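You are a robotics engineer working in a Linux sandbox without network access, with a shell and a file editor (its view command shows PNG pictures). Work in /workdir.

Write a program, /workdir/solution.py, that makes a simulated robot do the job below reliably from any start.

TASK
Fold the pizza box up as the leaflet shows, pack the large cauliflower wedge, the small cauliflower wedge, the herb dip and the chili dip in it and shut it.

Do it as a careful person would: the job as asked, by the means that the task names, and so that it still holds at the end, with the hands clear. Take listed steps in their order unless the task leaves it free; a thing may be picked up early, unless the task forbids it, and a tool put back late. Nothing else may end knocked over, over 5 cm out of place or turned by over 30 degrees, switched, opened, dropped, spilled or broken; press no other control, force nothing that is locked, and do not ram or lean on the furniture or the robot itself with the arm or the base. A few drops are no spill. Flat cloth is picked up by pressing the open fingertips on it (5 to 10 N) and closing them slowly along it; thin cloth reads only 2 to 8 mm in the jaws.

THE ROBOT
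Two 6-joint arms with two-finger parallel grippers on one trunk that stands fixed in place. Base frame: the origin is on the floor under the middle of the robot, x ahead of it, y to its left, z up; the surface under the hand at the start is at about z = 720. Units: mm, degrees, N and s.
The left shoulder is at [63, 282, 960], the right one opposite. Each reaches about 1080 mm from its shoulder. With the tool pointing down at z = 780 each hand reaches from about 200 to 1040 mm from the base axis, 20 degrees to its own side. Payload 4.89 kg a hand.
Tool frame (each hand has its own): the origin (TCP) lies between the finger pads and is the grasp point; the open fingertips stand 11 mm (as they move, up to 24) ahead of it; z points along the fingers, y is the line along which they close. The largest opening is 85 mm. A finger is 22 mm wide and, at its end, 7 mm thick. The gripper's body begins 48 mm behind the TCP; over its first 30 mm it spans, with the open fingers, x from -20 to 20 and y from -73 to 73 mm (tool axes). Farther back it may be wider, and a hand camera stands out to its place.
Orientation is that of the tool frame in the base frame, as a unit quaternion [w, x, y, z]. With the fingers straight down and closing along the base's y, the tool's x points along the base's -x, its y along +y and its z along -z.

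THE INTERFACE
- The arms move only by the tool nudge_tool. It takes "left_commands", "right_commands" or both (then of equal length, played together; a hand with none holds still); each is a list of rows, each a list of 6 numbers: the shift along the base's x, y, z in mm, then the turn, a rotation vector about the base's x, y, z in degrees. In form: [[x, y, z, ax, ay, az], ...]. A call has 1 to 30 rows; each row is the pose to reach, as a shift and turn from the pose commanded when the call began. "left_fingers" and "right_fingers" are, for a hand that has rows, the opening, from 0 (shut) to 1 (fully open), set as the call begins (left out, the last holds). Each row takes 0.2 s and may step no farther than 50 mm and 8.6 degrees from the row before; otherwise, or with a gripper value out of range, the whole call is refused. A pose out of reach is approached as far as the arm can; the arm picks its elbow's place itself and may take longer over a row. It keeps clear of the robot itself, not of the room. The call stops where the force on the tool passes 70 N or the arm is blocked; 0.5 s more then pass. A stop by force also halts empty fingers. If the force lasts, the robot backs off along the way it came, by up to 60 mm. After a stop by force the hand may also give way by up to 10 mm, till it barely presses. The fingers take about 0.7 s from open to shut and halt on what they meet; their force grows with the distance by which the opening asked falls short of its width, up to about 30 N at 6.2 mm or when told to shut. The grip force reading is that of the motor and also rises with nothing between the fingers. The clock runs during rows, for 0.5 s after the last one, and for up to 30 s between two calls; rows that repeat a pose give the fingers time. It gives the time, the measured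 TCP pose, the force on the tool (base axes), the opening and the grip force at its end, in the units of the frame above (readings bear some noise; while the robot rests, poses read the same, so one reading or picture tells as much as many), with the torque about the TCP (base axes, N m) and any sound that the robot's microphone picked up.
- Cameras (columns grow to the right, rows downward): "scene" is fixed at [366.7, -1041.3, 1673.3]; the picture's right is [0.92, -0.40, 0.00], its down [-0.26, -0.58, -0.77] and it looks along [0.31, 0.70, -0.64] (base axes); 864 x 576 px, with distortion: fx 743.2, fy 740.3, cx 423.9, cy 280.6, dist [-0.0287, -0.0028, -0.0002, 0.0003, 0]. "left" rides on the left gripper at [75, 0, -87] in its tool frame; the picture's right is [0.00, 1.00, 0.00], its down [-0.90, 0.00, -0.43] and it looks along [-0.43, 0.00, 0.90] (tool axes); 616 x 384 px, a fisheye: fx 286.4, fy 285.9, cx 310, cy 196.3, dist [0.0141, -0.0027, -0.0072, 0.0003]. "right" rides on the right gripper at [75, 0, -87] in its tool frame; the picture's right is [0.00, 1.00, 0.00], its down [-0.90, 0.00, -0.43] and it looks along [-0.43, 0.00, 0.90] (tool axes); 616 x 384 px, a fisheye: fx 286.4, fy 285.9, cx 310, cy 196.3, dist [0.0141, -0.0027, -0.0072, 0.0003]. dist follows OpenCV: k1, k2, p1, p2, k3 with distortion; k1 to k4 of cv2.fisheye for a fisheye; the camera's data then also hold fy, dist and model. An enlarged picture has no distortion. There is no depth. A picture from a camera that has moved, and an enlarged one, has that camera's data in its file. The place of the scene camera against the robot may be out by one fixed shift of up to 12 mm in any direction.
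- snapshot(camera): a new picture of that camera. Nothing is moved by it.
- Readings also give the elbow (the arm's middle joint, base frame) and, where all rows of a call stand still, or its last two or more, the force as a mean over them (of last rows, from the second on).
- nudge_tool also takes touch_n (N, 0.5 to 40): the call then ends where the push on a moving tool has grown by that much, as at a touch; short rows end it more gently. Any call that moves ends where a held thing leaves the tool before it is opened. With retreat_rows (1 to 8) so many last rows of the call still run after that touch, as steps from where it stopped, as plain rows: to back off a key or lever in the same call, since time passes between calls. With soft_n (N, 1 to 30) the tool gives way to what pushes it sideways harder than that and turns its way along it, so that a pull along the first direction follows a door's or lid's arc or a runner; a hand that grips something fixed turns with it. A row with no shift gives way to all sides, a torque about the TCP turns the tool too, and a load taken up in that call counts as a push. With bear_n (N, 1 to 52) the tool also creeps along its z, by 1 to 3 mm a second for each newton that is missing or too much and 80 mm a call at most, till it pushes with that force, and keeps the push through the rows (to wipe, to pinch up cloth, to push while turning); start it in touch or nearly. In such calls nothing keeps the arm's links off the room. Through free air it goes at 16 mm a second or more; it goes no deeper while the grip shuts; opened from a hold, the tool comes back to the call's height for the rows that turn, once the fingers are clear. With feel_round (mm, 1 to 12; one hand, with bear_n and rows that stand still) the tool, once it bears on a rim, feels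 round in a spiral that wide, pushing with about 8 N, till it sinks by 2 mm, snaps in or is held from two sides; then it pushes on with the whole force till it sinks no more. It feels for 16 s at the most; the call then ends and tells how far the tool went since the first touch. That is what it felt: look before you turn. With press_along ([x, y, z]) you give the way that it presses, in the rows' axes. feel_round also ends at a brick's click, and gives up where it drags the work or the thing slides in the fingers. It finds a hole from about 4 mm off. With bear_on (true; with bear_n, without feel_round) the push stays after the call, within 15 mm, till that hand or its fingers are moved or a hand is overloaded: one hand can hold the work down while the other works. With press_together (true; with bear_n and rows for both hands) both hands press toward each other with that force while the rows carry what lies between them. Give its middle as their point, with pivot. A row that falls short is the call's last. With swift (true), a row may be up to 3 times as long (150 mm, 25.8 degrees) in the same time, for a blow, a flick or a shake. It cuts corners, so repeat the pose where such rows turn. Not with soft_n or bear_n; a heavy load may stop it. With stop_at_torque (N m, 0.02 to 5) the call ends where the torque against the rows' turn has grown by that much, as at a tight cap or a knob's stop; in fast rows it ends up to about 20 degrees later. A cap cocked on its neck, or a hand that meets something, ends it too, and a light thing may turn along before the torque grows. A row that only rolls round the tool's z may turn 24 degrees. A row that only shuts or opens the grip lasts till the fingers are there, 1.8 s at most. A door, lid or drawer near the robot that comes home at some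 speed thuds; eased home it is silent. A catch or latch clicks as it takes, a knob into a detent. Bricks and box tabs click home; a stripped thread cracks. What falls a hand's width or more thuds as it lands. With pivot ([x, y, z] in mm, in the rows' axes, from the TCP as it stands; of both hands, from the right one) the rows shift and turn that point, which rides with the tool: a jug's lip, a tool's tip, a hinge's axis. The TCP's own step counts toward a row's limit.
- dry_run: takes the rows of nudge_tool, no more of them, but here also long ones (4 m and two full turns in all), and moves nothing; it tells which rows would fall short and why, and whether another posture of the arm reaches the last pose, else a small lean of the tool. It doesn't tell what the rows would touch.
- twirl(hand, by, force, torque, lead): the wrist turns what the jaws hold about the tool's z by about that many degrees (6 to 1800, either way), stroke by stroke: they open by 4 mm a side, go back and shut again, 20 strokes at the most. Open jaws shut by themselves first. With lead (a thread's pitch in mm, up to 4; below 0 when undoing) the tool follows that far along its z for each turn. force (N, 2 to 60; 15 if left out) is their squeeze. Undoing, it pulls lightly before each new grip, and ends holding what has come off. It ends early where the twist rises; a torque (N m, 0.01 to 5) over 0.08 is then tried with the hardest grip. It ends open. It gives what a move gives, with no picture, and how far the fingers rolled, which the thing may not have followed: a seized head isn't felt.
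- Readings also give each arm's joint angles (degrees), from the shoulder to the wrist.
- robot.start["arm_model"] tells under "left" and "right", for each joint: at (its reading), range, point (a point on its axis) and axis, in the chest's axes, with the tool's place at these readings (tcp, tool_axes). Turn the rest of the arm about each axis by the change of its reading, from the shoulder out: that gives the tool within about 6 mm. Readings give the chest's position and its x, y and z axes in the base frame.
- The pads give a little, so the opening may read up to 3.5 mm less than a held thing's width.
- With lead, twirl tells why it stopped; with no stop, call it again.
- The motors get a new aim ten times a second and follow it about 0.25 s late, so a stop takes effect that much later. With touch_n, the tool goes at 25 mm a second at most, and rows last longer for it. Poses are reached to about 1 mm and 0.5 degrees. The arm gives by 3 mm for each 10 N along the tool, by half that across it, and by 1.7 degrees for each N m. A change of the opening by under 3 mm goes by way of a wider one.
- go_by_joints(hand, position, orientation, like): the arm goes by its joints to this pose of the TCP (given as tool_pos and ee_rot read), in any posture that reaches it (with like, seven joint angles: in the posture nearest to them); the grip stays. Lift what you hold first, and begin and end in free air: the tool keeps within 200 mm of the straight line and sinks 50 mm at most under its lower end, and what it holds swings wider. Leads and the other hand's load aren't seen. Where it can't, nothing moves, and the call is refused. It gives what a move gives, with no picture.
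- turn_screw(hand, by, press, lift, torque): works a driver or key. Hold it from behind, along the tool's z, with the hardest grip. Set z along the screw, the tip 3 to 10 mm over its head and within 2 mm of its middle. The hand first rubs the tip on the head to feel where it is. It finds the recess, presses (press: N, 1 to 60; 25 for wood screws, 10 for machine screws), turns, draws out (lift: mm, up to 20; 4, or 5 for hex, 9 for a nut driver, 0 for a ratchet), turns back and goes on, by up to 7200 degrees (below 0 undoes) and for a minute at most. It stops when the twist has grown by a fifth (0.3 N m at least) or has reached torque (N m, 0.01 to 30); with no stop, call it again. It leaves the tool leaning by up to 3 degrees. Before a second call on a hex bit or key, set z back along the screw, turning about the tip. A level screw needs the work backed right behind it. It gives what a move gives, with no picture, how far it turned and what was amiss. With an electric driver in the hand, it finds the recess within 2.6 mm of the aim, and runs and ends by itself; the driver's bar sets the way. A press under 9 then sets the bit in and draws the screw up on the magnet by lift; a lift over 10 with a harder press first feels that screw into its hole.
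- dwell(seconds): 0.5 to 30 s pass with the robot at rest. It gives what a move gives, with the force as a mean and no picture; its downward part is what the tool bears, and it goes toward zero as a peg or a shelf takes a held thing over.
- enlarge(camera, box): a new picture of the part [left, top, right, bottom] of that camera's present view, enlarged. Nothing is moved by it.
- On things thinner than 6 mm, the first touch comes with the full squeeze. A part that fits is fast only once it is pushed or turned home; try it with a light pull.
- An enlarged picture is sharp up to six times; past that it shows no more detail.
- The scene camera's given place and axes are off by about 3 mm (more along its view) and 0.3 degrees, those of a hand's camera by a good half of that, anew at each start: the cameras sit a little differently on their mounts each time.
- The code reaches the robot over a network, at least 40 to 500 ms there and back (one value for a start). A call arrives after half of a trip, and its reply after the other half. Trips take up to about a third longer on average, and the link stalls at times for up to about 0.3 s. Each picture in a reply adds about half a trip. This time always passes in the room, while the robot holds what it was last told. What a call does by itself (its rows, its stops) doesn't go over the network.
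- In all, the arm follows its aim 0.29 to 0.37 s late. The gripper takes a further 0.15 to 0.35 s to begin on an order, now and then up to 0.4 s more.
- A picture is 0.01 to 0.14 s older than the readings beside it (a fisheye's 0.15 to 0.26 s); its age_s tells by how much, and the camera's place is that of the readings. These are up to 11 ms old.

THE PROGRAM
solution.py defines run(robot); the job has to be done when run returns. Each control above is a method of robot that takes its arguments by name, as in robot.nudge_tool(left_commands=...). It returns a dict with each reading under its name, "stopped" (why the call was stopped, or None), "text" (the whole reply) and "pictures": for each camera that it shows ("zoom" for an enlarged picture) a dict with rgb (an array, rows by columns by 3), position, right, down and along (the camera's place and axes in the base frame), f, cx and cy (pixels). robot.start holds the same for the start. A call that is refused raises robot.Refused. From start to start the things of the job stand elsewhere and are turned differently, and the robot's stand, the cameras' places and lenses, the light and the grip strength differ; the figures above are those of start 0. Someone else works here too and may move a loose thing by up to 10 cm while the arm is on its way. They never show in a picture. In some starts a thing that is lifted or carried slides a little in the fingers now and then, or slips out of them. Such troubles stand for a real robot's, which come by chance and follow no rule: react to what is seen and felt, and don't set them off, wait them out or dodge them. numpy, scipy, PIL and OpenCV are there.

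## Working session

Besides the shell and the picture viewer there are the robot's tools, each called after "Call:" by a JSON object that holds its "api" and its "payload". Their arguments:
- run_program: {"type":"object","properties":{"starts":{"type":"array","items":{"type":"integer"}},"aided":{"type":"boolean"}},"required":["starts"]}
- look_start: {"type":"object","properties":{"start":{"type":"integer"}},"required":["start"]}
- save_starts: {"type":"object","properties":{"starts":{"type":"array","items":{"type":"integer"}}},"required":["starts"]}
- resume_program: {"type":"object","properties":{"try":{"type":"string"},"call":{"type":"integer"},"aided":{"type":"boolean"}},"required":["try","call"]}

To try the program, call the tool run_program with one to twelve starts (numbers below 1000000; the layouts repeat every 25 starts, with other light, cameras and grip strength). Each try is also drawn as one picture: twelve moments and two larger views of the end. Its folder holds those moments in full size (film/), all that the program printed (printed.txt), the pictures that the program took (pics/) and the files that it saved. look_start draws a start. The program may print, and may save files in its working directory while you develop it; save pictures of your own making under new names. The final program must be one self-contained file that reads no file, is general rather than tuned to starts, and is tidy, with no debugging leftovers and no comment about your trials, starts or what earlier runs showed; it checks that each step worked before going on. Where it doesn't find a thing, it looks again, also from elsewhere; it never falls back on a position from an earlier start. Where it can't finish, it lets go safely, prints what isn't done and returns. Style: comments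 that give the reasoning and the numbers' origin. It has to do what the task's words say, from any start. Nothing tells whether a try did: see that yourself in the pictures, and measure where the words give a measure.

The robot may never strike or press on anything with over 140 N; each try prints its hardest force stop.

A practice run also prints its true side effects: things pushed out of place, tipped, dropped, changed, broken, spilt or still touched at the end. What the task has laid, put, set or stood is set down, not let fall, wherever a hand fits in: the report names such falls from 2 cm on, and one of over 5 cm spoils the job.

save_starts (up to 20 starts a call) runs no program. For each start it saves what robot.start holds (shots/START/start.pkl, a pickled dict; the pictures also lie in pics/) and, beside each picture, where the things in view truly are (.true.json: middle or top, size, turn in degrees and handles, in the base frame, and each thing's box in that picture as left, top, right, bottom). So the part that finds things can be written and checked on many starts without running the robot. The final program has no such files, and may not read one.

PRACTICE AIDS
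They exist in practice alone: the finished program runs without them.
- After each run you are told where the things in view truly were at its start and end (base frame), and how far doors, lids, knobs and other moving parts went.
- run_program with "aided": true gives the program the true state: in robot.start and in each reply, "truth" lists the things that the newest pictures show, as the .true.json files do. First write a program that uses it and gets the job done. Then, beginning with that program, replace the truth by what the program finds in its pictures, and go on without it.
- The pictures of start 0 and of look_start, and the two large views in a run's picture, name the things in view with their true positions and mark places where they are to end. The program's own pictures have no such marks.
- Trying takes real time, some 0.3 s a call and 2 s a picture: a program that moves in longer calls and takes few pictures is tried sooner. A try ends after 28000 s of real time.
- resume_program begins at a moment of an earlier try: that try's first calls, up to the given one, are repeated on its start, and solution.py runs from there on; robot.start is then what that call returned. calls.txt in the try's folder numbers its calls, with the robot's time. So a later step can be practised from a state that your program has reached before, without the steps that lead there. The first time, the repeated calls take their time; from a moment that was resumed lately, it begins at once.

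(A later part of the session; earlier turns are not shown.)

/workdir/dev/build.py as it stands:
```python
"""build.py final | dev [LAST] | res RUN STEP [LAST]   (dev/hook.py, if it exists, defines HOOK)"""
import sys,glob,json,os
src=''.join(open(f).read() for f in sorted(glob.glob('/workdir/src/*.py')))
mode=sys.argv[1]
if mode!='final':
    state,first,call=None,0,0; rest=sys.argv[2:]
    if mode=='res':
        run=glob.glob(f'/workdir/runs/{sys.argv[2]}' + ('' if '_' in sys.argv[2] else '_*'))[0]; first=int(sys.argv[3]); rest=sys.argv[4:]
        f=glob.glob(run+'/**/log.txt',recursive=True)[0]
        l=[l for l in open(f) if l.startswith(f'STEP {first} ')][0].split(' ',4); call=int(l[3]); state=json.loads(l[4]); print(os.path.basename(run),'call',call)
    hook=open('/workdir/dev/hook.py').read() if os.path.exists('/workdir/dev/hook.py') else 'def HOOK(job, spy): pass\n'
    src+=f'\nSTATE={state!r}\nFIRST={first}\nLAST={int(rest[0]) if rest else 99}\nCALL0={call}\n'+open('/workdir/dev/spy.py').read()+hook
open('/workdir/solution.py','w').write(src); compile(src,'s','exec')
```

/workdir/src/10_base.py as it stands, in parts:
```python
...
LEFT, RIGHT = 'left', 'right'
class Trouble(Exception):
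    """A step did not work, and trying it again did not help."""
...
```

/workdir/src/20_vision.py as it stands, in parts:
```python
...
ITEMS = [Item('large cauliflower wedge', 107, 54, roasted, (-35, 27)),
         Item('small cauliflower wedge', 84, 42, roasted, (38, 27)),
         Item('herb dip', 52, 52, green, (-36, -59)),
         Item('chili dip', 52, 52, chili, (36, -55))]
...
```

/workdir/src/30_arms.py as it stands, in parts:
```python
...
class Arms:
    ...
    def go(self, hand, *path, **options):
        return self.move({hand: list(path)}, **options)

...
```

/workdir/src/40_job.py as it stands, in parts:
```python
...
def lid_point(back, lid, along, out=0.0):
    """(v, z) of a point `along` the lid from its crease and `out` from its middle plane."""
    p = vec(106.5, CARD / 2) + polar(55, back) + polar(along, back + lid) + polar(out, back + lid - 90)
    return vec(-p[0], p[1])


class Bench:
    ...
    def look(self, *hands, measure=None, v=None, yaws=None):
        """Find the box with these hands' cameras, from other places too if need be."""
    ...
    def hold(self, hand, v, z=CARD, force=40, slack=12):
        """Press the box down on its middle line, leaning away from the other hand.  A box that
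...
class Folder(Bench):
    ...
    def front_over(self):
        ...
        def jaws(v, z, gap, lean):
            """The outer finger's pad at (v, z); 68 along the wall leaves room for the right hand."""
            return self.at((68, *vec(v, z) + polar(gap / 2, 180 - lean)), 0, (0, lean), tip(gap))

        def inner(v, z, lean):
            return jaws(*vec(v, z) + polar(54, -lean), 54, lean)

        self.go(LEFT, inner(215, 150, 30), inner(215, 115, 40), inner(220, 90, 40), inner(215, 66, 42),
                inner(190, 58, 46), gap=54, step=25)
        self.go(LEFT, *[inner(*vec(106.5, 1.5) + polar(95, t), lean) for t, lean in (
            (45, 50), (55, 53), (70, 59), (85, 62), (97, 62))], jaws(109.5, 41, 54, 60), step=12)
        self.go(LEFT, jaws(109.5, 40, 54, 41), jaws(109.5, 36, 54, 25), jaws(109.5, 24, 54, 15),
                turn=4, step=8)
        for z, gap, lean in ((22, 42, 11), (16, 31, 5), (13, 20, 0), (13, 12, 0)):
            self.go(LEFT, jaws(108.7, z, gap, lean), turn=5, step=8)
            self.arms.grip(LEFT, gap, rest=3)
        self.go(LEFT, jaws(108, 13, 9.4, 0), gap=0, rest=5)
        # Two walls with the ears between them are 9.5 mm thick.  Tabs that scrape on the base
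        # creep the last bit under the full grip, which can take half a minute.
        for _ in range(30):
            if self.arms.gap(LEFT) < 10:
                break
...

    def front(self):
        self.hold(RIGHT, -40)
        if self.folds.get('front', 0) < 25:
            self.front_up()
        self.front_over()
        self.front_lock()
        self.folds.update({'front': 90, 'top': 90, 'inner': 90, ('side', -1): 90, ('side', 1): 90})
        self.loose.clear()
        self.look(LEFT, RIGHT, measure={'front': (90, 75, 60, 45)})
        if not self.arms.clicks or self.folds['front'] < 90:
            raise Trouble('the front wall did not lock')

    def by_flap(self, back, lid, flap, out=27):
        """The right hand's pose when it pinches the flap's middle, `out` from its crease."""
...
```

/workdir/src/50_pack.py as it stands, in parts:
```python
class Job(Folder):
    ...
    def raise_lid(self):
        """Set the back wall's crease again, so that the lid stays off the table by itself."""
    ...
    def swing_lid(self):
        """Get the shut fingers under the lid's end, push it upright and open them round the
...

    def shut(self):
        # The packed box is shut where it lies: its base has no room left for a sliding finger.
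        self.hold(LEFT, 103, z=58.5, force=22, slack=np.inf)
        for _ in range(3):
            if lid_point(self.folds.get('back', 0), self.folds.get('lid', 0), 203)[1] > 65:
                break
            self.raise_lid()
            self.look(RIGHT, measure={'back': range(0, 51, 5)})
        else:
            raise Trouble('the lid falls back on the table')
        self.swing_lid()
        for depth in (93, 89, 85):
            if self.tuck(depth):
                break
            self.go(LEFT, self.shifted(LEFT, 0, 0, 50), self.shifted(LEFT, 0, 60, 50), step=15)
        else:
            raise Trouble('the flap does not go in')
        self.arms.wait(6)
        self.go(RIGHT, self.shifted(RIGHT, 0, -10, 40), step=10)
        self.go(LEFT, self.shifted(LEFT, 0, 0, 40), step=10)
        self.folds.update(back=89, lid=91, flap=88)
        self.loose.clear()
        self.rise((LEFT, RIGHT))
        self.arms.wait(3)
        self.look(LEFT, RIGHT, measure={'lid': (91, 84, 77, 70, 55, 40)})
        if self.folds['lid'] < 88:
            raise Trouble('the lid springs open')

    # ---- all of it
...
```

```bash
cd /workdir && cp -r src /tmp/src_053b && python3 - <<'E'
import re
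p='src/40_job.py'; s=open(p).read()
s=s.replace("""        self.go(LEFT, jaws(109.5, 40, 54, 41), jaws(109.5, 36, 54, 25), jaws(109.5, 24, 54, 15),
                turn=4, step=8)
""","""        self.folds.update({'front': 90, 'top': 90, 'inner': 90, ('side', -1): 90, ('side', 1): 90})
        self.go(LEFT, jaws(109.5, 40, 54, 41), jaws(109.5, 36, 54, 25), jaws(109.5, 24, 54, 15),
                turn=4, step=8)
""")
s=s.replace("""    def front(self):
        self.hold(RIGHT, -40)
""","""    def front(self):
        if 'front' in self.loose:
            # Let go before it was locked, the wall may have sprung back by any amount.
            self.look(LEFT, RIGHT, measure={'front': range(0, 91, 6)})
        self.hold(RIGHT, -40)
""")
s=s.replace("""        self.folds.update({'front': 90, 'top': 90, 'inner': 90, ('side', -1): 90, ('side', 1): 90})
        self.loose.clear()
        self.look(LEFT, RIGHT, measure={'front': (90, 75, 60, 45)})
        if not self.arms.clicks or self.folds['front'] < 90:
            raise Trouble('the front wall did not lock')
""","""        self.loose.clear()
        self.look(LEFT, RIGHT, measure={'front': (90, 75, 60, 45)})
        if not self.arms.clicks or self.folds['front'] < 90:
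            self.loose.add('front')
            raise Trouble('the front wall did not lock')
""")
open(p,'w').write(s)
E
cat > dev/hook.py <<'E'
def HOOK(job, spy):
    grip = job.arms.grip; n = [0]
    def g(hand, gap, rest=4):
        if gap == 31 and n[0] == 0:
            n[0] = 1; raise Trouble('injected')
        return grip(hand, gap, rest)
    job.arms.grip = g
E
python3 dev/build.py res 053_start30 3 3; cat dev/lg.sh
```

```text
053_start30 call 121
#!/bin/bash
# lg.sh RUN [pattern]  : compact log
f=$(ls -d /workdir/runs/$1_*${START:-}/log.txt 2>/dev/null)
for x in $f; do echo "== $x"; sed -e 's/^\(STEP [0-9]* call [0-9]*\).*/\1/' -e 's/stopped in row/STOP/' -e 's/the held thing left the tool.*/lost/' $x | grep -v 'picture<' | grep -E "${2:-.}" | cut -c1-${W:-170}; done
```

Call:
{"api": "resume_program", "payload": {"try": "053_start30", "call": 121, "aided": true}}

```text
start 30: the program ran to its end; ended at 472 s after 69 calls; force stops 0; side effects: none; picture: runs/057_start30/film.png
truly, at the start (base frame, mm): pizza box middle [741.0, -101.0, 721.0], turned -176.0 degrees; large cauliflower wedge middle [821.0, 223.0, 734.0], turned -95.0 degrees; pizza box inside top [741.0, -103.0, 723.0], turned -176.0 degrees; small cauliflower wedge middle [909.0, 215.0, 734.0], turned 85.0 degrees; herb dip middle [730.0, 271.0, 734.0], turned -95.0 degrees; chili dip middle [723.0, 189.0, 734.0], turned -95.0 degrees; small sheet pan middle [816.0, 223.0, 725.0], turned -95.0 degrees; pizza box right back ear middle [621.0, -242.0, 721.0], turned to 0.0 degrees (shut 90.0, open 0.0); pizza box inner wall middle [729.0, 94.0, 721.0], turned to 0.0 degrees (shut 90.0, open 0.0); pizza box back wall middle [750.0, -235.0, 721.0], turned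 to -0.0 degrees (shut 90.0, open 0.0); pizza box right lid wing middle [639.0, -375.0, 721.0], turned to 0.0 degrees (shut 90.0, open 0.0); pizza box wall top middle [731.0, 64.0, 721.0], turned to -0.0 degrees (shut 90.0, open 0.0); pizza box lid middle [758.0, -364.0, 721.0], turned to 0.0 degrees (shut 90.0, open 0.0); pizza box right side middle [612.0, -109.0, 721.0], turned to 0.0 degrees (shut 90.0, open 0.0); pizza box front wall middle [733.0, 33.0, 721.0], turned to -0.0 degrees (shut 90.0, open 0.0); pizza box right front ear middle [604.0, 23.0, 721.0], turned to -0.0 degrees (shut 90.0, open 0.0)
truly, at the end (base frame, mm): pizza box middle [706.0, -130.0, 722.0], turned -180.0 degrees; large cauliflower wedge middle [821.0, 223.0, 734.0], turned -95.0 degrees; pizza box inside top [706.0, -131.0, 723.0], turned -180.0 degrees; small cauliflower wedge middle [909.0, 215.0, 734.0], turned 85.0 degrees; herb dip middle [730.0, 271.0, 734.0], turned -95.0 degrees; chili dip middle [723.0, 189.0, 734.0], turned -95.0 degrees; pizza box wall top middle [705.0, -26.0, 776.0], turned to 94.9 degrees (shut 90.0, open 0.0); pizza box left front ear middle [778.0, -26.0, 749.0], turned to 89.6 degrees (shut 90.0, open 0.0); pizza box left back ear middle [778.0, -235.0, 749.0], turned to 86.5 degrees (shut 90.0, open 0.0); pizza box front wall middle [705.0, -23.0, 749.0], turned to 89.5 degrees (shut 90.0, open 0.0); pizza box inner wall middle [705.0, -30.0, 749.0], turned to 84.4 degrees (shut 90.0, open 0.0); pizza box back wall middle [706.0, -264.0, 722.0], turned to -0.2 degrees (shut 90.0, open 0.0); pizza box right front ear middle [633.0, -26.0, 749.0], turned to 89.6 degrees (shut 90.0, open 0.0); pizza box right back ear middle [633.0, -235.0, 749.0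], turned to 86.5 degrees (shut 90.0, open 0.0); pizza box left side middle [807.0, -129.0, 749.0], turned to 89.8 degrees (shut 90.0, open 0.0); pizza box lid middle [706.0, -393.0, 721.0], turned to 0.2 degrees (shut 90.0, open 0.0)
truly, parts that move: pizza box right back ear turns from 90 (shut) to 0 (open) degrees: 0 at the start, 0 to 86.7 on the way, 86.5 at the end; pizza box inner wall turns from 90 (shut) to 0 (open) degrees: 0 at the start, 0 to 108.4 on the way, 84.4 at the end; pizza box back wall turns from 90 (shut) to 0 (open) degrees: -0 at the start, -0.5 to 0.2 on the way, -0.2 at the end; pizza box right lid wing turns from 90 (shut) to 0 (open) degrees: 0 at the start, 0 to 0 on the way, 0 at the end; pizza box wall top turns from 90 (shut) to 0 (open) degrees: -0 at the start, -0 to 97.6 on the way, 94.9 at the end; pizza box lid turns from 90 (shut) to 0 (open) degrees: 0 at the start, -0.2 to 0.2 on the way, 0.2 at the end; pizza box right side turns from 90 (shut) to 0 (open) degrees: 0 at the start, 0 to 90.3 on the way, 89.8 at the end; pizza box front wall turns from 90 (shut) to 0 (open) degrees: -0 at the start, -0.1 to 90.5 on the way, 89.5 at the end
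Could not fold and lock the front wall: injected.
ok
```

```bash
cd /workdir && W=175 dev/lg.sh 057 | sed -n '22,200p' | grep -v dwell
```

```text
#140 348s front_over<front L[69.3 91.8 46.3] e[1.3 -3.5 5.9] F[-1. -0.4 2.8] g41.9 STOP 2 (left hand): lost
#141 349s front_over<front L[68.7 95.6 43.6] e[0.7 0.3 3.2] F[1.1 -0.9 4.6] g42.5 
#142 352s grip<g<let_go L[68.7 93.8 45.2] e[0.7 -1.5 4.8] F[0.2 -1.2 2.4] g55.4 
#143 354s let_go L[68.6 104.3 110.6] e[0.6 2.9 0.6] F[-0.3 -0.6 -0.1] g55.2 
#144 356s unload<rise<let_go R[-2.1 -46.7 28. ] e[0.5 0.4 -3.2] F[0.7 -0.2 0.6] g55.3 STOP 6 (right hand): lost
#145 358s unload<rise<let_go R[-2.6 -47.4 31. ] e[-0.1 -0.3 -0.2] F[-0.3 -0.6 -0.2] g55.3 
#146 359s rise<let_go R[-2.9 -45.7 118.2] e[-0.3 1.5 -1.8] F[0.9 -0.4 -0.4] g55.3 
#147 364s look<front L[55.8 132.1 235. ] e[0.8 2.1 0. ] F[-0.5 -0.3 -0.2] g85.3 R[55.4 -160.2 233.5] e[0.4 -0.2 -1.5] F[-0.4 0.6 1.3] g85.1 
      TRUE box [704.0, -129.0, 721.0] 0 tilt 0 | FW=50.7 IW=18.2 LS=88.4 WT=56.1
      TRUE box [704.0, -129.0, 721.0] 0 tilt 0 | 
      SEEN  [ 703.2 -128.7    0.1] [412 577] side-=89 side+=88 inner=89 front=51
#150 367s hold<front L[56.2 130.9 234.8] e[1.2 0.9 -0.2] F[0.1 -0.4 -0.5] g85.3 
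#151 372s over<hold<front R[-0.3 -48.4 88.3] e[-0.3 0.  0.3] F[-0.9 -0.1 -0.4] g55.2 
#152 377s feel<hold<front R[-0.3 -48.7 25.6] e[-0.2 -0.3 17.5] F[-0.3 0.5 0.9] g55.2 TOUCH
#153 380s bear<hold<front R[1.4 -48.  23.4] e[1.5 0.4 -2.2] F[-5.4 0.7 39.6] g60.7 
#154 383s look<hold<front L[55.7 129.8 235.1] e[0.7 -0.2 0.1] F[0.5 -0.7 -0.4] g85.3 
      TRUE box [704.0, -129.0, 721.0] 0 tilt 0 | 
      SEEN  [ 706.2 -131.2   -0.2] [192 268] side-=87 side+=91 inner=90 front=47
#156 387s front_over<front L[68.8 223.9 51.7] e[0.8 0.7 -0.8] F[-0.2 1. -0.4] g53.7 
#157 391s front_over<front L[68.6 115.6 73.9] e[0.6 2.2 -0.5] F[0.4 2.9 1.9] g54.7 
#158 394s front_over<front L[69. 89.3 51.8] e[1. 0.7 1.4] F[0.7 1.5 2.1] g54.8 
#159 396s front_over<front L[68.8 92.1 47.4] e[0.8 -0.2 -0.2] F[1. -1.1 2.2] g54.5 
#160 398s grip<g<front_over L[69.2 93.5 47.9] e[1.2 1.2 0.3] F[0.5 2.5 0.5] g43.6 
#161 399s front_over<front L[69.7 93.7 45.4] e[1.7 -1.6 5. ] F[0. -2.8 1.1] g42.2 STOP 2 (left hand): lost
#162 400s front_over<front L[68.9 95.9 42.2] e[0.9 0.6 1.8] F[1.2 -1.6 4.4] g42.2 
#163 402s grip<g<front_over L[68.3 96.1 41. ] e[0.3 0.8 0.6] F[0.7 0.2 2.9] g33.1 
#164 404s front_over<front L[68.5 97.9 39.1] e[0.5 -0.8 2.3] F[-0.6 -3.2 1.3] g31.7 STOP 1 (left hand): lost
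#165 405s front_over<front L[68.7 97.9 38.8] e[0.7 -0.8 2. ] F[-0.1 -2.2 3.3] g31.7 
#166 407s grip<g<front_over L[68.8 98.6 37.4] e[0.8 -0.1 0.6] F[2.3 0.4 0.9] g24.6 
#167 408s front_over<front L[68.7 98.9 37.4] e[0.7 -3.8 0.5] F[4.6 -9.2 0. ] g24.6 
#168 410s grip<g<front_over L[68.3 100.1 37.8] e[0.3 -2.6 0.9] F[3.1 -8.5 -0.3] g23.1 
#169 413s front_over<front L[68.4 100.9 38.1] e[0.4 -2.4 1.2] F[4.3 -8.8 0.7] g21.9 
#170 417s wait<front_over<front gL20.0 gR60.9
#171 420s wait<front_over<front gL17.3 gR60.9
#172 424s wait<front_over<front gL16.5 gR60.9
#173 428s wait<front_over<front gL16.1 gR60.9
#174 432s wait<front_over<front gL16.1 gR60.9
#175 435s wait<front_over<front gL15.3 gR60.9
#176 439s wait<front_over<front gL9.1 gR60.9
#177 442s grip<g<front_over L[68.4 105.9 38.3] e[0.4 2.6 1.4] F[-1.  1.9 -0.2] g9.1 
#178 444s unload<front_lock<front R[-3.9 -46.5 28.2] e[-1. -0.6 -3. ] F[-1.2 0.1 -0.4] g60.3 STOP 6 (right hand): lost
#179 446s unload<front_lock<front R[-3.3 -45.9 30.5] e[-0.4 0. -0.7] F[-0.5 1.1 0.2] g55.5 
#180 450s front_lock<front R[-64.8 97.1 91.8] e[1.2 -0.3 -0.6] F[0.2 0.5 0.1] g0.0 
#181 452s feel<front_lock<front R[-65.4 97.3 84.4] e[0.3 -0.1 7.2] F[1. -0.1 -0.3] g0.0 TOUCH
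#182 454s bear<front_lock<front R[-65.4 97.4 83.7] e[0.3 0. -0.7] F[-4.4 -3.2 22.3] g0.0 HEARD click, click
#183 457s grip<g<front_lock L[68.7 105.  38.7] e[0.7 1.7 1.8] F[-0.7 -0.1 -0.5] g30.2 
#184 459s bear<front_lock<front R[-65.2 97.3 81.9] e[0.5 -0.1 9.6] F[-6.4 -1.8 35.6] g0.0 
#185 464s wait<front_lock<front gL30.2 gR0.0
#186 466s unload<front_lock<front R[-65.7 96.6 91.3] e[0. -0.8 1.4] F[0.4 0.6 0.5] g0.0 
#187 468s rise<look<front L[69.2 106.3 121.2] e[1. 2.6 1.2] F[-0.3 -0.2 1.5] g30.2 R[-64.9 97. 121.3] e[0.8 -0.2 1.3] F[0. -0.3 0.2] g0.0 
#188 471s look<front L[54.4 131.2 236.4] e[-0.6 1.2 1.4] F[-0.5 -0.6 0. ] g84.9 R[55.7 -160.8 233. ] e[0.7 -0.8 -2. ] F[-0.6 -0.  0.2] g85.0 
      TRUE box [706.0, -130.0, 722.0] 0 tilt 0 | FW=89.5 IW=84.4 LFE=89.6 LS=89.8 RFE=89.6 WT=94.9
      TRUE box [706.0, -130.0, 722.0] 0 tilt 0 | 
      SEEN  [ 705.5 -129.    -0.1] [510 524] front=90
STEP 4 call 190
```

```bash
cd /workdir && python3 - <<'E'
p='src/50_pack.py'; s=open(p).read()
old=s[s.index("    def shut(self):"):s.index("        self.swing_lid()\n        for depth")]
new='''    def shut(self):
        def lid():
            return self.folds.get('back', 0), self.folds.get('lid', 0)

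        if 'lid' in self.loose:
            # Let go before it was shut, the lid may have come to rest anywhere.
            self.look(LEFT, RIGHT, measure={'back': range(0, 91, 6), 'lid': range(0, 91, 6)})
        # A lid that leans over the box already leaves no room for a hand on the front wall.
        if sum(lid()) < 120:
            # The packed box is shut where it lies: its base has no room for a sliding finger.
            self.hold(LEFT, 103, z=58.5, force=22, slack=np.inf)
        for _ in range(3):
            if lid_point(*lid(), 203)[1] > 65:
                break
            self.raise_lid()
            self.look(RIGHT, measure={'back': range(0, 51, 5)})
        else:
            raise Trouble('the lid falls back on the table')
'''
s=s.replace(old,new)
s=s.replace("""        if self.folds['lid'] < 88:
            raise Trouble('the lid springs open')""","""        if self.folds['lid'] < 88:
            self.loose |= {'back', 'lid'}
            raise Trouble('the lid springs open')""")
open(p,'w').write(s)
E
cat > dev/hook.py <<'E'
def HOOK(job, spy):
    tuck = job.tuck; n = [0]
    def t(depth):
        n[0] += 1
        if n[0] == 1: raise Trouble('injected before tuck')
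        r = tuck(depth)
        return r
    job.tuck = t
E
python3 dev/build.py res 053_start30 10; START=start30 W=175 dev/lg.sh 053 | sed -n '/STEP 10/,$p'
```

```text
053_start30 call 316
STEP 10 call 316
#317 750s hold<shut R[57.6 -161.5 234.7] e[2.6 -1.5 -0.3] F[-0.3 0.4 0. ] g84.8 
#318 753s over<hold<shut L[0.9 111.5 87.8] e[0.9 0.1 -0.7] F[-0.1 0.2 -0.2] g55.2 
#319 755s feel<hold<shut L[0.9 111.6 76. ] e[0.7 0.2 7.7] F[-0.3 0.6 0.7] g55.6 TOUCH
#320 757s bear<hold<shut L[1.6 111.6 75.1] e[1.4 0.2 -0.9] F[-2.8 -0.1 22. ] g57.3 
#321 759s look<hold<shut R[56.8 -160.7 236.3] e[1.8 -0.7 1.3] F[-0.2 0.2 -0.2] g84.8 
      TRUE box [706.0, -128.0, 721.0] -1 tilt 0 | 
      SEEN  [ 705.3 -126.7   -0.8] [249 256] flap=47 wing-=97 wing+=96
#323 763s over<pinch_flap<raise_lid R[ 0.5 -407.1  76.6] e[0.5 -0.8 0.5] F[0.5 -0.9 -0.1] g25.9 
#324 764s pinch_flap<raise_lid<shut R[ 2. -390.5  46.5] e[2. -1.4 0.9] F[-0.4 0.4 -1.2] g25.9 
#325 767s grip<pinch_flap<raise_lid R[ 1.4 -389.2  46.7] e[0.9 0.3 0.9] F[0.9 2.6 0.6] g2.6 
#326 772s carry_lid<raise_lid<shut R[-1.6 -25.1 282.9] e[-1.6 -0.7 -0.4] F[4.3 -0.8 -0.5] g3.1 
#327 777s wait<raise_lid<shut
#328 780s carry_lid<raise_lid<shut R[ 2.6 -345.7 164.5] e[2.6 -2.9 -0.4] F[-0.9 -1.7 0.9] g2.7 
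#329 783s grip<drop_flap<raise_lid R[ 3. -345.1 163.8] e[3. -2.3 -1.1] F[0.8 0.7 -0.6] g39.8 
#330 785s drop_flap<raise_lid<shut R[-0.5 -347.  222.6] e[-0.5 0.9 -0.1] F[0.3 -0.7 0.1] g39.8 
#331 787s look<shut R[55.1 -160.2 269.1] e[0.1 -0.2 0.3] F[-1.6 -0.3 0. ] g85.4 
      TRUE box [707.0, -131.0, 721.0] -1 tilt 0 | Ld=5.9 LF=57.4 large c([671.0, -101.0, 733.0], -91.0, 0) small c([747.0, -105.0, 733.0], 91.0, 0) herb di([670.0, -188.0, 733
      SEEN  [ 706.6 -130.8   -0.8] [268 271] flap=53 back=15 lid=11 wing-=94 wing+=96
#333 792s swing_lid<shut R[ 1.8 -360.3  44.5] e[1.8 0.1 -0.4] F[-0.7 0.4 -0.3] g0.1 
#334 797s swing_lid<shut R[-1.7 -124.9 167.8] e[-1.7 -0.4 -0.5] F[0.4 -0.6 0.3] g0.1 
#335 799s swing_lid<shut R[-0.4 -129.2 126.9] e[-0.4 0.5 0.4] F[0. -0.4 0.7] g85.3 
#336 800s swing_lid<shut R[0.3 -97.1 88.8] e[0.3 -0.2 1.5] F[1.6 -2.8 1. ] g85.3 
#337 803s swing_lid<shut R[-0. -86.7 83.9] e[-0. -0.4 1. ] F[0. -1.5 1.1] g85.3 
#338 804s unload<tuck<shut L[0.4 116.6 75.8] e[-0.3 -0.1 -4.8] F[0.3 -0.5 -0.3] g54.6 STOP 5 (left hand): lost
#339 806s unload<tuck<shut L[0.8 115.9 81.2] e[0.1 -0.8 0.6] F[0.4 0.1 0.9] g54.6 
#340 808s tuck<shut L[0.1 153.8 84.1] e[0.1 -0.5 0.4] F[-0.7 -0.7 -0.2] g54.6 
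#341 810s tuck<shut R[0.2 -75.1 73.5] e[0.2 -0.4 0.5] F[0.2 0.3 1.8] g85.3 
#342 813s tuck<shut L[-1.1 108.  81.3] e[-1.1 0.8 -1.4] F[0.5 2. -2.3] g53.9 
#343 816s tuck<shut R[0.5 -70.1 68.8] e[0.5 -0.1 2.8] F[0.4 -1.3 5.5] g85.9 
#344 817s tuck<shut L[0.3 138.8 86. ] e[0.3 -0.5 0.3] F[-0.4 0.9 -0.3] g54.6 
#345 819s over<tuck<shut L[-0.1 139.8 134.1] e[-0.2 0.6 -0.9] F[-0.7 -0.3 -0.2] g54.6 
#346 821s over<tuck<shut L[-0.2 78.4 119.2] e[-0.2 -0. -0.4] F[0.2 0.5 0.2] g54.6 
#347 824s tuck<shut L[-0. 78.7 78.6] e[0. 0.3 0.6] F[0.1 -0.3 1.1] g54.6 
#348 830s wait<shut
#349 832s shut R[0.3 -78.8 106.1] e[0.3 1.2 0.1] F[-0.8 0.6 -0.2] g85.0 
#350 834s shut L[0.4 78.4 118.8] e[0.4 -0.2 0.7] F[0.1 -0.8 0. ] g54.6 
#351 835s rise<shut R[-0. -79.4 120.5] e[-0.1 0.3 0.5] F[0.5 -0.8 -0.2] g85.0 
#352 839s wait<shut
#353 843s look<shut L[54.4 129.6 234.9] e[-0.6 -0.4 -0.1] F[0.9 -0.1 0.3] g85.3 R[55. -160.7 235.9] e[0. -0.7 0.9] F[1.6 0.1 0.8] g85.0 
      TRUE box [707.0, -128.0, 721.0] -1 tilt 0 | BW=87.7 LBE=89.5 Ld=92.6 LF=87.2 large c([671.0, -98.0, 733.0], -91.0, 0) small c([747.0, -102.0, 733.0], 91.0, 0) herb di([6
      TRUE box [707.0, -128.0, 721.0] -1 tilt 0 | 
      SEEN  [ 706.8 -128.2   -1. ] [433 449] lid=91
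STEP 11 call 355
```

Call:
{"api": "resume_program", "payload": {"try": "053_start30", "call": 316, "aided": true}}

```text
start 30: the program ran to its end; ended at 890 s after 58 calls; force stops 0; side effects: none; picture: runs/058_start30/film.png
truly, at the start (base frame, mm): pizza box middle [741.0, -101.0, 721.0], turned -176.0 degrees; large cauliflower wedge middle [821.0, 223.0, 734.0], turned -95.0 degrees; pizza box inside top [741.0, -103.0, 723.0], turned -176.0 degrees; small cauliflower wedge middle [909.0, 215.0, 734.0], turned 85.0 degrees; herb dip middle [730.0, 271.0, 734.0], turned -95.0 degrees; chili dip middle [723.0, 189.0, 734.0], turned -95.0 degrees; small sheet pan middle [816.0, 223.0, 725.0], turned -95.0 degrees; pizza box right back ear middle [621.0, -242.0, 721.0], turned to 0.0 degrees (shut 90.0, open 0.0); pizza box inner wall middle [729.0, 94.0, 721.0], turned to 0.0 degrees (shut 90.0, open 0.0); pizza box back wall middle [750.0, -235.0, 721.0], turned to -0.0 degrees (shut 90.0, open 0.0); pizza box right lid wing middle [639.0, -375.0, 721.0], turned to 0.0 degrees (shut 90.0, open 0.0); pizza box wall top middle [731.0, 64.0, 721.0], turned to -0.0 degrees (shut 90.0, open 0.0); pizza box lid middle [758.0, -364.0, 721.0], turned to 0.0 degrees (shut 90.0, open 0.0); pizza box right side middle [612.0, -109.0, 721.0], turned to 0.0 degrees (shut 90.0, open 0.0); pizza box front wall middle [733.0, 33.0, 721.0], turned to -0.0 degrees (shut 90.0, open 0.0); pizza box right front ear middle [604.0, 23.0, 721.0], turned to -0.0 degrees (shut 90.0, open 0.0)
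truly, at the end (base frame, mm): pizza box wall top middle [709.0, -25.0, 776.0], turned to 93.5 degrees (shut 90.0, open 0.0); pizza box lid flap middle [709.0, -33.0, 752.0], turned to 87.1 degrees (shut 90.0, open 0.0); pizza box front wall middle [709.0, -22.0, 749.0], turned to 89.5 degrees (shut 90.0, open 0.0); pizza box inner wall middle [709.0, -29.0, 749.0], turned to 85.8 degrees (shut 90.0, open 0.0); pizza box back wall middle [706.0, -236.0, 749.0], turned to 87.7 degrees (shut 90.0, open 0.0); pizza box lid middle [708.0, -136.0, 776.0], turned to 92.7 degrees (shut 90.0, open 0.0); pizza box left side middle [809.0, -130.0, 749.0], turned to 89.6 degrees (shut 90.0, open 0.0); pizza box right lid wing middle [612.0, -131.0, 754.0], turned to 94.3 degrees (shut 90.0, open 0.0); pizza box right side middle [606.0, -127.0, 749.0], turned to 89.6 degrees (shut 90.0, open 0.0); small sheet pan middle [816.0, 223.0, 725.0], turned -95.0 degrees; pizza box leaflet middle [1088.0, -280.0, 853.0], turned -100.0 degrees
truly, parts that move: pizza box right back ear turns from 90 (shut) to 0 (open) degrees: 0 at the start, 0 to 90 on the way, 89.5 at the end; pizza box inner wall turns from 90 (shut) to 0 (open) degrees: 0 at the start, 0 to 106.4 on the way, 85.8 at the end; pizza box back wall turns from 90 (shut) to 0 (open) degrees: -0 at the start, -1.5 to 90.5 on the way, 87.7 at the end; pizza box right lid wing turns from 90 (shut) to 0 (open) degrees: 0 at the start, 0 to 160 on the way, 94.3 at the end; pizza box wall top turns from 90 (shut) to 0 (open) degrees: -0 at the start, -0 to 97.1 on the way, 93.5 at the end; pizza box lid turns from 90 (shut) to 0 (open) degrees: 0 at the start, -0.2 to 92.7 on the way, 92.7 at the end; pizza box right side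 turns from 90 (shut) to 0 (open) degrees: 0 at the start, 0 to 90.1 on the way, 89.6 at the end; pizza box front wall turns from 90 (shut) to 0 (open) degrees: -0 at the start, -0.1 to 90.5 on the way, 89.5 at the end
Could not shut the box: injected before tuck.
ok
```

```bash
cd /workdir && W=175 dev/lg.sh 058 | sed -n '/#337/,$p'
```

```text
#337 804s swing_lid<shut R[-0.2 -86.5 83.8] e[-0.2 -0.2 0.9] F[-0.1 -2.7 0.5] g85.0 
#338 806s grip<let_go R[-0.1 -86.5 83.8] e[-0.1 -0.2 0.9] F[-0.2 -1.1 0.3] g85.0 
#339 808s let_go R[-0.7 -206.7 202.9] e[-0.7 -0.2 -0.2] F[-0.8 0.2 -0.3] g85.0 
#340 810s unload<rise<let_go L[0. 116.9 75.9] e[-0. -0.2 -4.5] F[-0.2 -0.  0. ] g54.4 STOP 5 (left hand): lost
#341 812s unload<rise<let_go L[-0.4 116.9 80.4] e[-0.4 -0.2 0. ] F[0.2 -0.1 -0.3] g54.4 
#342 815s rise<let_go L[-1.8 116.4 333. ] e[-1.7 -0.6 -2.6] F[-0.1 -0.1 -0.5] g54.4 R[ 0.6 -206.3 335.8] e[0.7 0.3 0.2] F[-0.1 -0.1 -0.4] g85.0 
#343 819s look<shut L[55.7 130.2 386.3] e[0.7 0.2 0.7] F[-0.5 0.5 -0.3] g85.4 R[54.1 -160.6 385.2] e[-0.9 -0.6 -0.4] F[0.1 -0.1 -0.2] g85.0 
      TRUE box [707.0, -132.0, 721.0] -1 tilt 0 | BW=39.5 Ld=22.0 RLW=94.6
      TRUE box [707.0, -132.0, 721.0] -1 tilt 0 | 
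      SEEN  [ 707.2 -130.5   -1.1] [748 782] flap=81 back=37 lid=25 wing-=99 wing+=97
#346 822s hold<shut R[55.4 -160.4 363.1] e[0.4 -0.4 0.7] F[-0.7 -0.1 -0.5] g85.0 
#347 827s over<hold<shut L[0.4 111.9 88.2] e[0.4 0.5 0.2] F[-0.3 0.5 0.6] g55.0 
#348 829s feel<hold<shut L[0.9 112.  76.3] e[0.8 0.5 68.2] F[0.2 0.4 0.5] g55.4 TOUCH
#349 831s bear<hold<shut L[1.7 111.5 75.3] e[1.6 0. -1. ] F[-2.5 0.1 20.8] g57.4 
#350 834s look<hold<shut R[55. -160.9 362.8] e[-0. -0.9 0.4] F[0. -0.5 -0.3] g85.0 
      TRUE box [707.0, -132.0, 721.0] -1 tilt 0 | 
      SEEN  [ 708.4 -130.9   -0.8] [354 362] flap=49 back=31 lid=31 wing-=94 wing+=96
#352 839s swing_lid<shut R[-0.5 -360.4  44.4] e[-0.5 -0. -0.5] F[-0.4 -0.3 0. ] g0.0 
#353 843s swing_lid<shut R[-0.8 -125.3 169.1] e[-0.8 -0.8 0.8] F[-0.4 -0.5 0.6] g0.0 
#354 845s swing_lid<shut R[-0. -129.3 127.5] e[-0.  0.4 1. ] F[0.1 -0.9 -0.2] g85.4 
#355 847s swing_lid<shut R[0.6 -97.7 88.5] e[0.6 -0.9 1.2] F[1.1 -0.8 1.1] g85.4 
#356 849s swing_lid<shut R[0.9 -86.  82.9] e[0.9 0.2 0. ] F[-0.3 -1.4 0.2] g85.4 
#357 851s unload<tuck<t L[-0.2 112.8 79.7] e[0.3 0.9 -3.3] F[-0.3 0.5 -0.1] g68.4 STOP 6 (left hand): lost
#358 852s unload<tuck<t L[-0.6 111.7 82.5] e[-0.1 -0.2 -0.5] F[1. 0. 0.1] g54.8 
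#359 854s tuck<t<shut L[0.1 153.3 84.1] e[0.1 -1.  0.4] F[0.1 -0.2 0.4] g54.8 
#360 857s tuck<t<shut R[0.3 -74.4 72.8] e[0.3 0.2 -0.2] F[0.9 -0.9 0.1] g85.4 
#361 859s tuck<t<shut L[0.9 107.9 81.9] e[0.9 0.6 -0.8] F[0.6 2.2 -1.9] g54.8 
#362 862s tuck<t<shut R[1.5 -69.9 68.1] e[1.5 0. 2.1] F[0. -2.3 7. ] g86.2 
#363 864s tuck<t<shut L[0.3 138.7 86.3] e[0.3 -0.6 0.6] F[0.1 0.7 -0.4] g54.8 
#364 865s over<tuck<t L[0.8 139.2 134.1] e[0.7 0.1 -0.9] F[-0.  0.6 -0.3] g54.8 
#365 867s over<tuck<t L[0.3 78.5 119.7] e[0.3 0. 0.1] F[0.9 -0.4 -1.5] g54.8 
#366 870s tuck<t<shut L[0.4 78.4 78.3] e[0.3 -0.1 0.2] F[0.2 0.1 0.5] g54.8 
#367 877s wait<shut gL54.8 gR85.3
#368 879s shut R[0.7 -79.1 106.1] e[0.7 0.8 0.1] F[-0.6 0.2 0.2] g85.3 
#369 881s shut L[0.5 78.3 117.8] e[0.3 -0.2 -0.3] F[0.6 0.7 -0.8] g54.8 
#370 882s rise<shut R[1.7 -79.2 120.4] e[1.5 0.5 0.4] F[-0.7 -0.  0.1] g85.3 
#371 886s wait<shut gL54.8 gR85.3
#372 889s look<shut L[54.4 130.1 235.8] e[-0.6 0.1 0.8] F[-0.4 0.1 -0.5] g85.1 R[55.9 -161.1 235.3] e[0.9 -1.1 0.3] F[-0.3 -0.3 -0.1] g85.3 
      TRUE box [708.0, -129.0, 721.0] -1 tilt 0 | BW=87.7 LBE=89.5 Ld=92.7 LF=87.1 large c([672.0, -99.0, 733.0], -91.0, 0) small c([748.0, -102.0, 733.0], 91.0, 0) herb di([6
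      TRUE box [708.0, -129.0, 721.0] -1 tilt 0 | RBE=89.5 small s([816.0, 223.0, 725.0], -95.0, 0)
      SEEN  [ 707.  -128.2   -0.9] [439 456] lid=91
STEP 11 call 374
```

View /workdir/runs/058_start30/film.png

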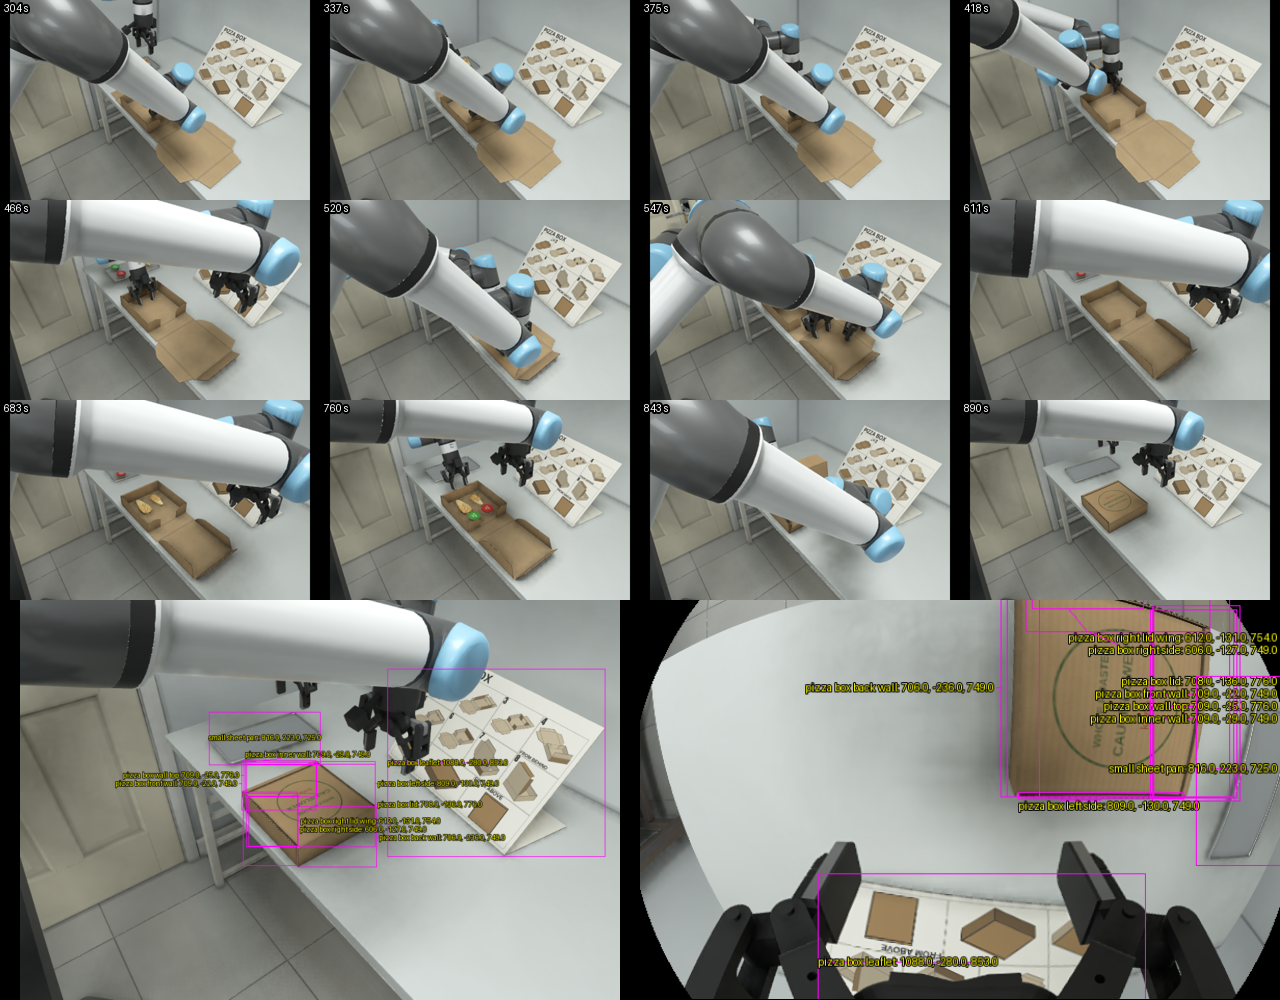

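```bash
cd /workdir && cat > dev/hook.py <<'E'
def HOOK(job, spy):
    go = job.go; done = set()
    WHERE = dict(zip(ITEMS, (0.45, 0.9, 0.5, 0.95)))
    def g(hand, *path, **k):
        if sys._getframe(1).f_code.co_name == 'pack' and job.taken and job.taken[0] not in done:
            item = job.taken[0]; done.add(item)
            rows = job.arms.rows({hand: list(path)}, 25, 6, 0)[hand]
            go(hand, *rows[:int(len(rows) * WHERE[item])], step=30)
            job.arms.grip(hand, item.width + 12); job.arms.grip(hand, item.width - 12)
            raise Trouble('injected drop')
        return go(hand, *path, **k)
    job.go = g
E
python3 dev/build.py res 053_start30 6 9
```

```text
053_start30 call 236
```

Call:
{"api": "resume_program", "payload": {"try": "053_start30", "call": 236, "aided": true}}

```text
start 30: the program ran to its end; ended at 1021 s after 228 calls; force stops 0; side effects: chili dip was dropped, not set down; small cauliflower wedge was let fall 4 cm into its place; chili dip was let fall 8 cm into its place; picture: runs/059_start30/film.png
truly, at the start (base frame, mm): pizza box middle [741.0, -101.0, 721.0], turned -176.0 degrees; large cauliflower wedge middle [821.0, 223.0, 734.0], turned -95.0 degrees; pizza box inside top [741.0, -103.0, 723.0], turned -176.0 degrees; small cauliflower wedge middle [909.0, 215.0, 734.0], turned 85.0 degrees; herb dip middle [730.0, 271.0, 734.0], turned -95.0 degrees; chili dip middle [723.0, 189.0, 734.0], turned -95.0 degrees; small sheet pan middle [816.0, 223.0, 725.0], turned -95.0 degrees; pizza box right back ear middle [621.0, -242.0, 721.0], turned to 0.0 degrees (shut 90.0, open 0.0); pizza box inner wall middle [729.0, 94.0, 721.0], turned to 0.0 degrees (shut 90.0, open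 0.0); pizza box back wall middle [750.0, -235.0, 721.0], turned to -0.0 degrees (shut 90.0, open 0.0); pizza box right lid wing middle [639.0, -375.0, 721.0], turned to 0.0 degrees (shut 90.0, open 0.0); pizza box wall top middle [731.0, 64.0, 721.0], turned to -0.0 degrees (shut 90.0, open 0.0); pizza box lid middle [758.0, -364.0, 721.0], turned to 0.0 degrees (shut 90.0, open 0.0); pizza box right side middle [612.0, -109.0, 721.0], turned to 0.0 degrees (shut 90.0, open 0.0); pizza box front wall middle [733.0, 33.0, 721.0], turned to -0.0 degrees (shut 90.0, open 0.0); pizza box right front ear middle [604.0, 23.0, 721.0], turned to -0.0 degrees (shut 90.0, open 0.0)
truly, at the end (base frame, mm): pizza box middle [705.0, -144.0, 721.0], turned 179.0 degrees; large cauliflower wedge middle [669.0, -111.0, 733.0], turned -91.0 degrees; pizza box inside top [705.0, -145.0, 723.0], turned 179.0 degrees; small cauliflower wedge middle [752.0, -95.0, 733.0], turned 84.0 degrees; herb dip middle [667.0, -201.0, 733.0], turned -96.0 degrees; chili dip middle [734.0, -208.0, 733.0], turned 80.0 degrees; pizza box lid flap middle [697.0, -517.0, 750.0], turned to 63.7 degrees (shut 90.0, open 0.0); pizza box left lid wing middle [794.0, -412.0, 747.0], turned to 95.6 degrees (shut 90.0, open 0.0); pizza box left front ear middle [779.0, -42.0, 749.0], turned to 89.6 degrees (shut 90.0, open 0.0); pizza box wall top middle [707.0, -40.0, 776.0], turned to 93.8 degrees (shut 90.0, open 0.0); pizza box lid middle [699.0, -407.0, 725.0], turned to 2.0 degrees (shut 90.0, open 0.0); pizza box front wall middle [707.0, -37.0, 749.0], turned to 89.5 degrees (shut 90.0, open 0.0); pizza box right lid wing middle [604.0, -408.0, 747.0], turned to 94.7 degrees (shut 90.0, open 0.0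); pizza box inner wall middle [707.0, -44.0, 749.0], turned to 85.4 degrees (shut 90.0, open 0.0); pizza box left side middle [806.0, -146.0, 749.0], turned to 89.7 degrees (shut 90.0, open 0.0); small sheet pan middle [816.0, 223.0, 725.0], turned -95.0 degrees
truly, parts that move: pizza box right back ear turns from 90 (shut) to 0 (open) degrees: 0 at the start, 0 to 86.8 on the way, 86.6 at the end; pizza box inner wall turns from 90 (shut) to 0 (open) degrees: 0 at the start, 0 to 106.4 on the way, 85.4 at the end; pizza box back wall turns from 90 (shut) to 0 (open) degrees: -0 at the start, -1.5 to 86.9 on the way, 0 at the end; pizza box right lid wing turns from 90 (shut) to 0 (open) degrees: 0 at the start, 0 to 160 on the way, 94.7 at the end; pizza box wall top turns from 90 (shut) to 0 (open) degrees: -0 at the start, -0 to 97.1 on the way, 93.8 at the end; pizza box lid turns from 90 (shut) to 0 (open) degrees: 0 at the start, -0.2 to 24.5 on the way, 2 at the end; pizza box right side turns from 90 (shut) to 0 (open) degrees: 0 at the start, 0 to 90.1 on the way, 89.8 at the end; pizza box front wall turns from 90 (shut) to 0 (open) degrees: -0 at the start, -0.1 to 90.5 on the way, 89.5 at the end
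Could not pack the large cauliflower wedge: injected drop.
Could not pack the small cauliflower wedge: injected drop.
Could not pack the small cauliflower wedge: it has been moved.
Could not pack the small cauliflower wedge: it has been moved.
Could not pack the herb dip: injected drop.
Could not pack the herb dip: the box has been moved.
Could not pack the chili dip: injected drop.
Could not pack the chili dip: it is nowhere to be seen.
Could not pack the chili dip: it is nowhere to be seen.
Could not pack the chili dip: it is nowhere to be seen.
Could not pack the chili dip: it is nowhere to be seen.
Could not pack the chili dip: it is nowhere to be seen.
FAILED pack the chili dip
```

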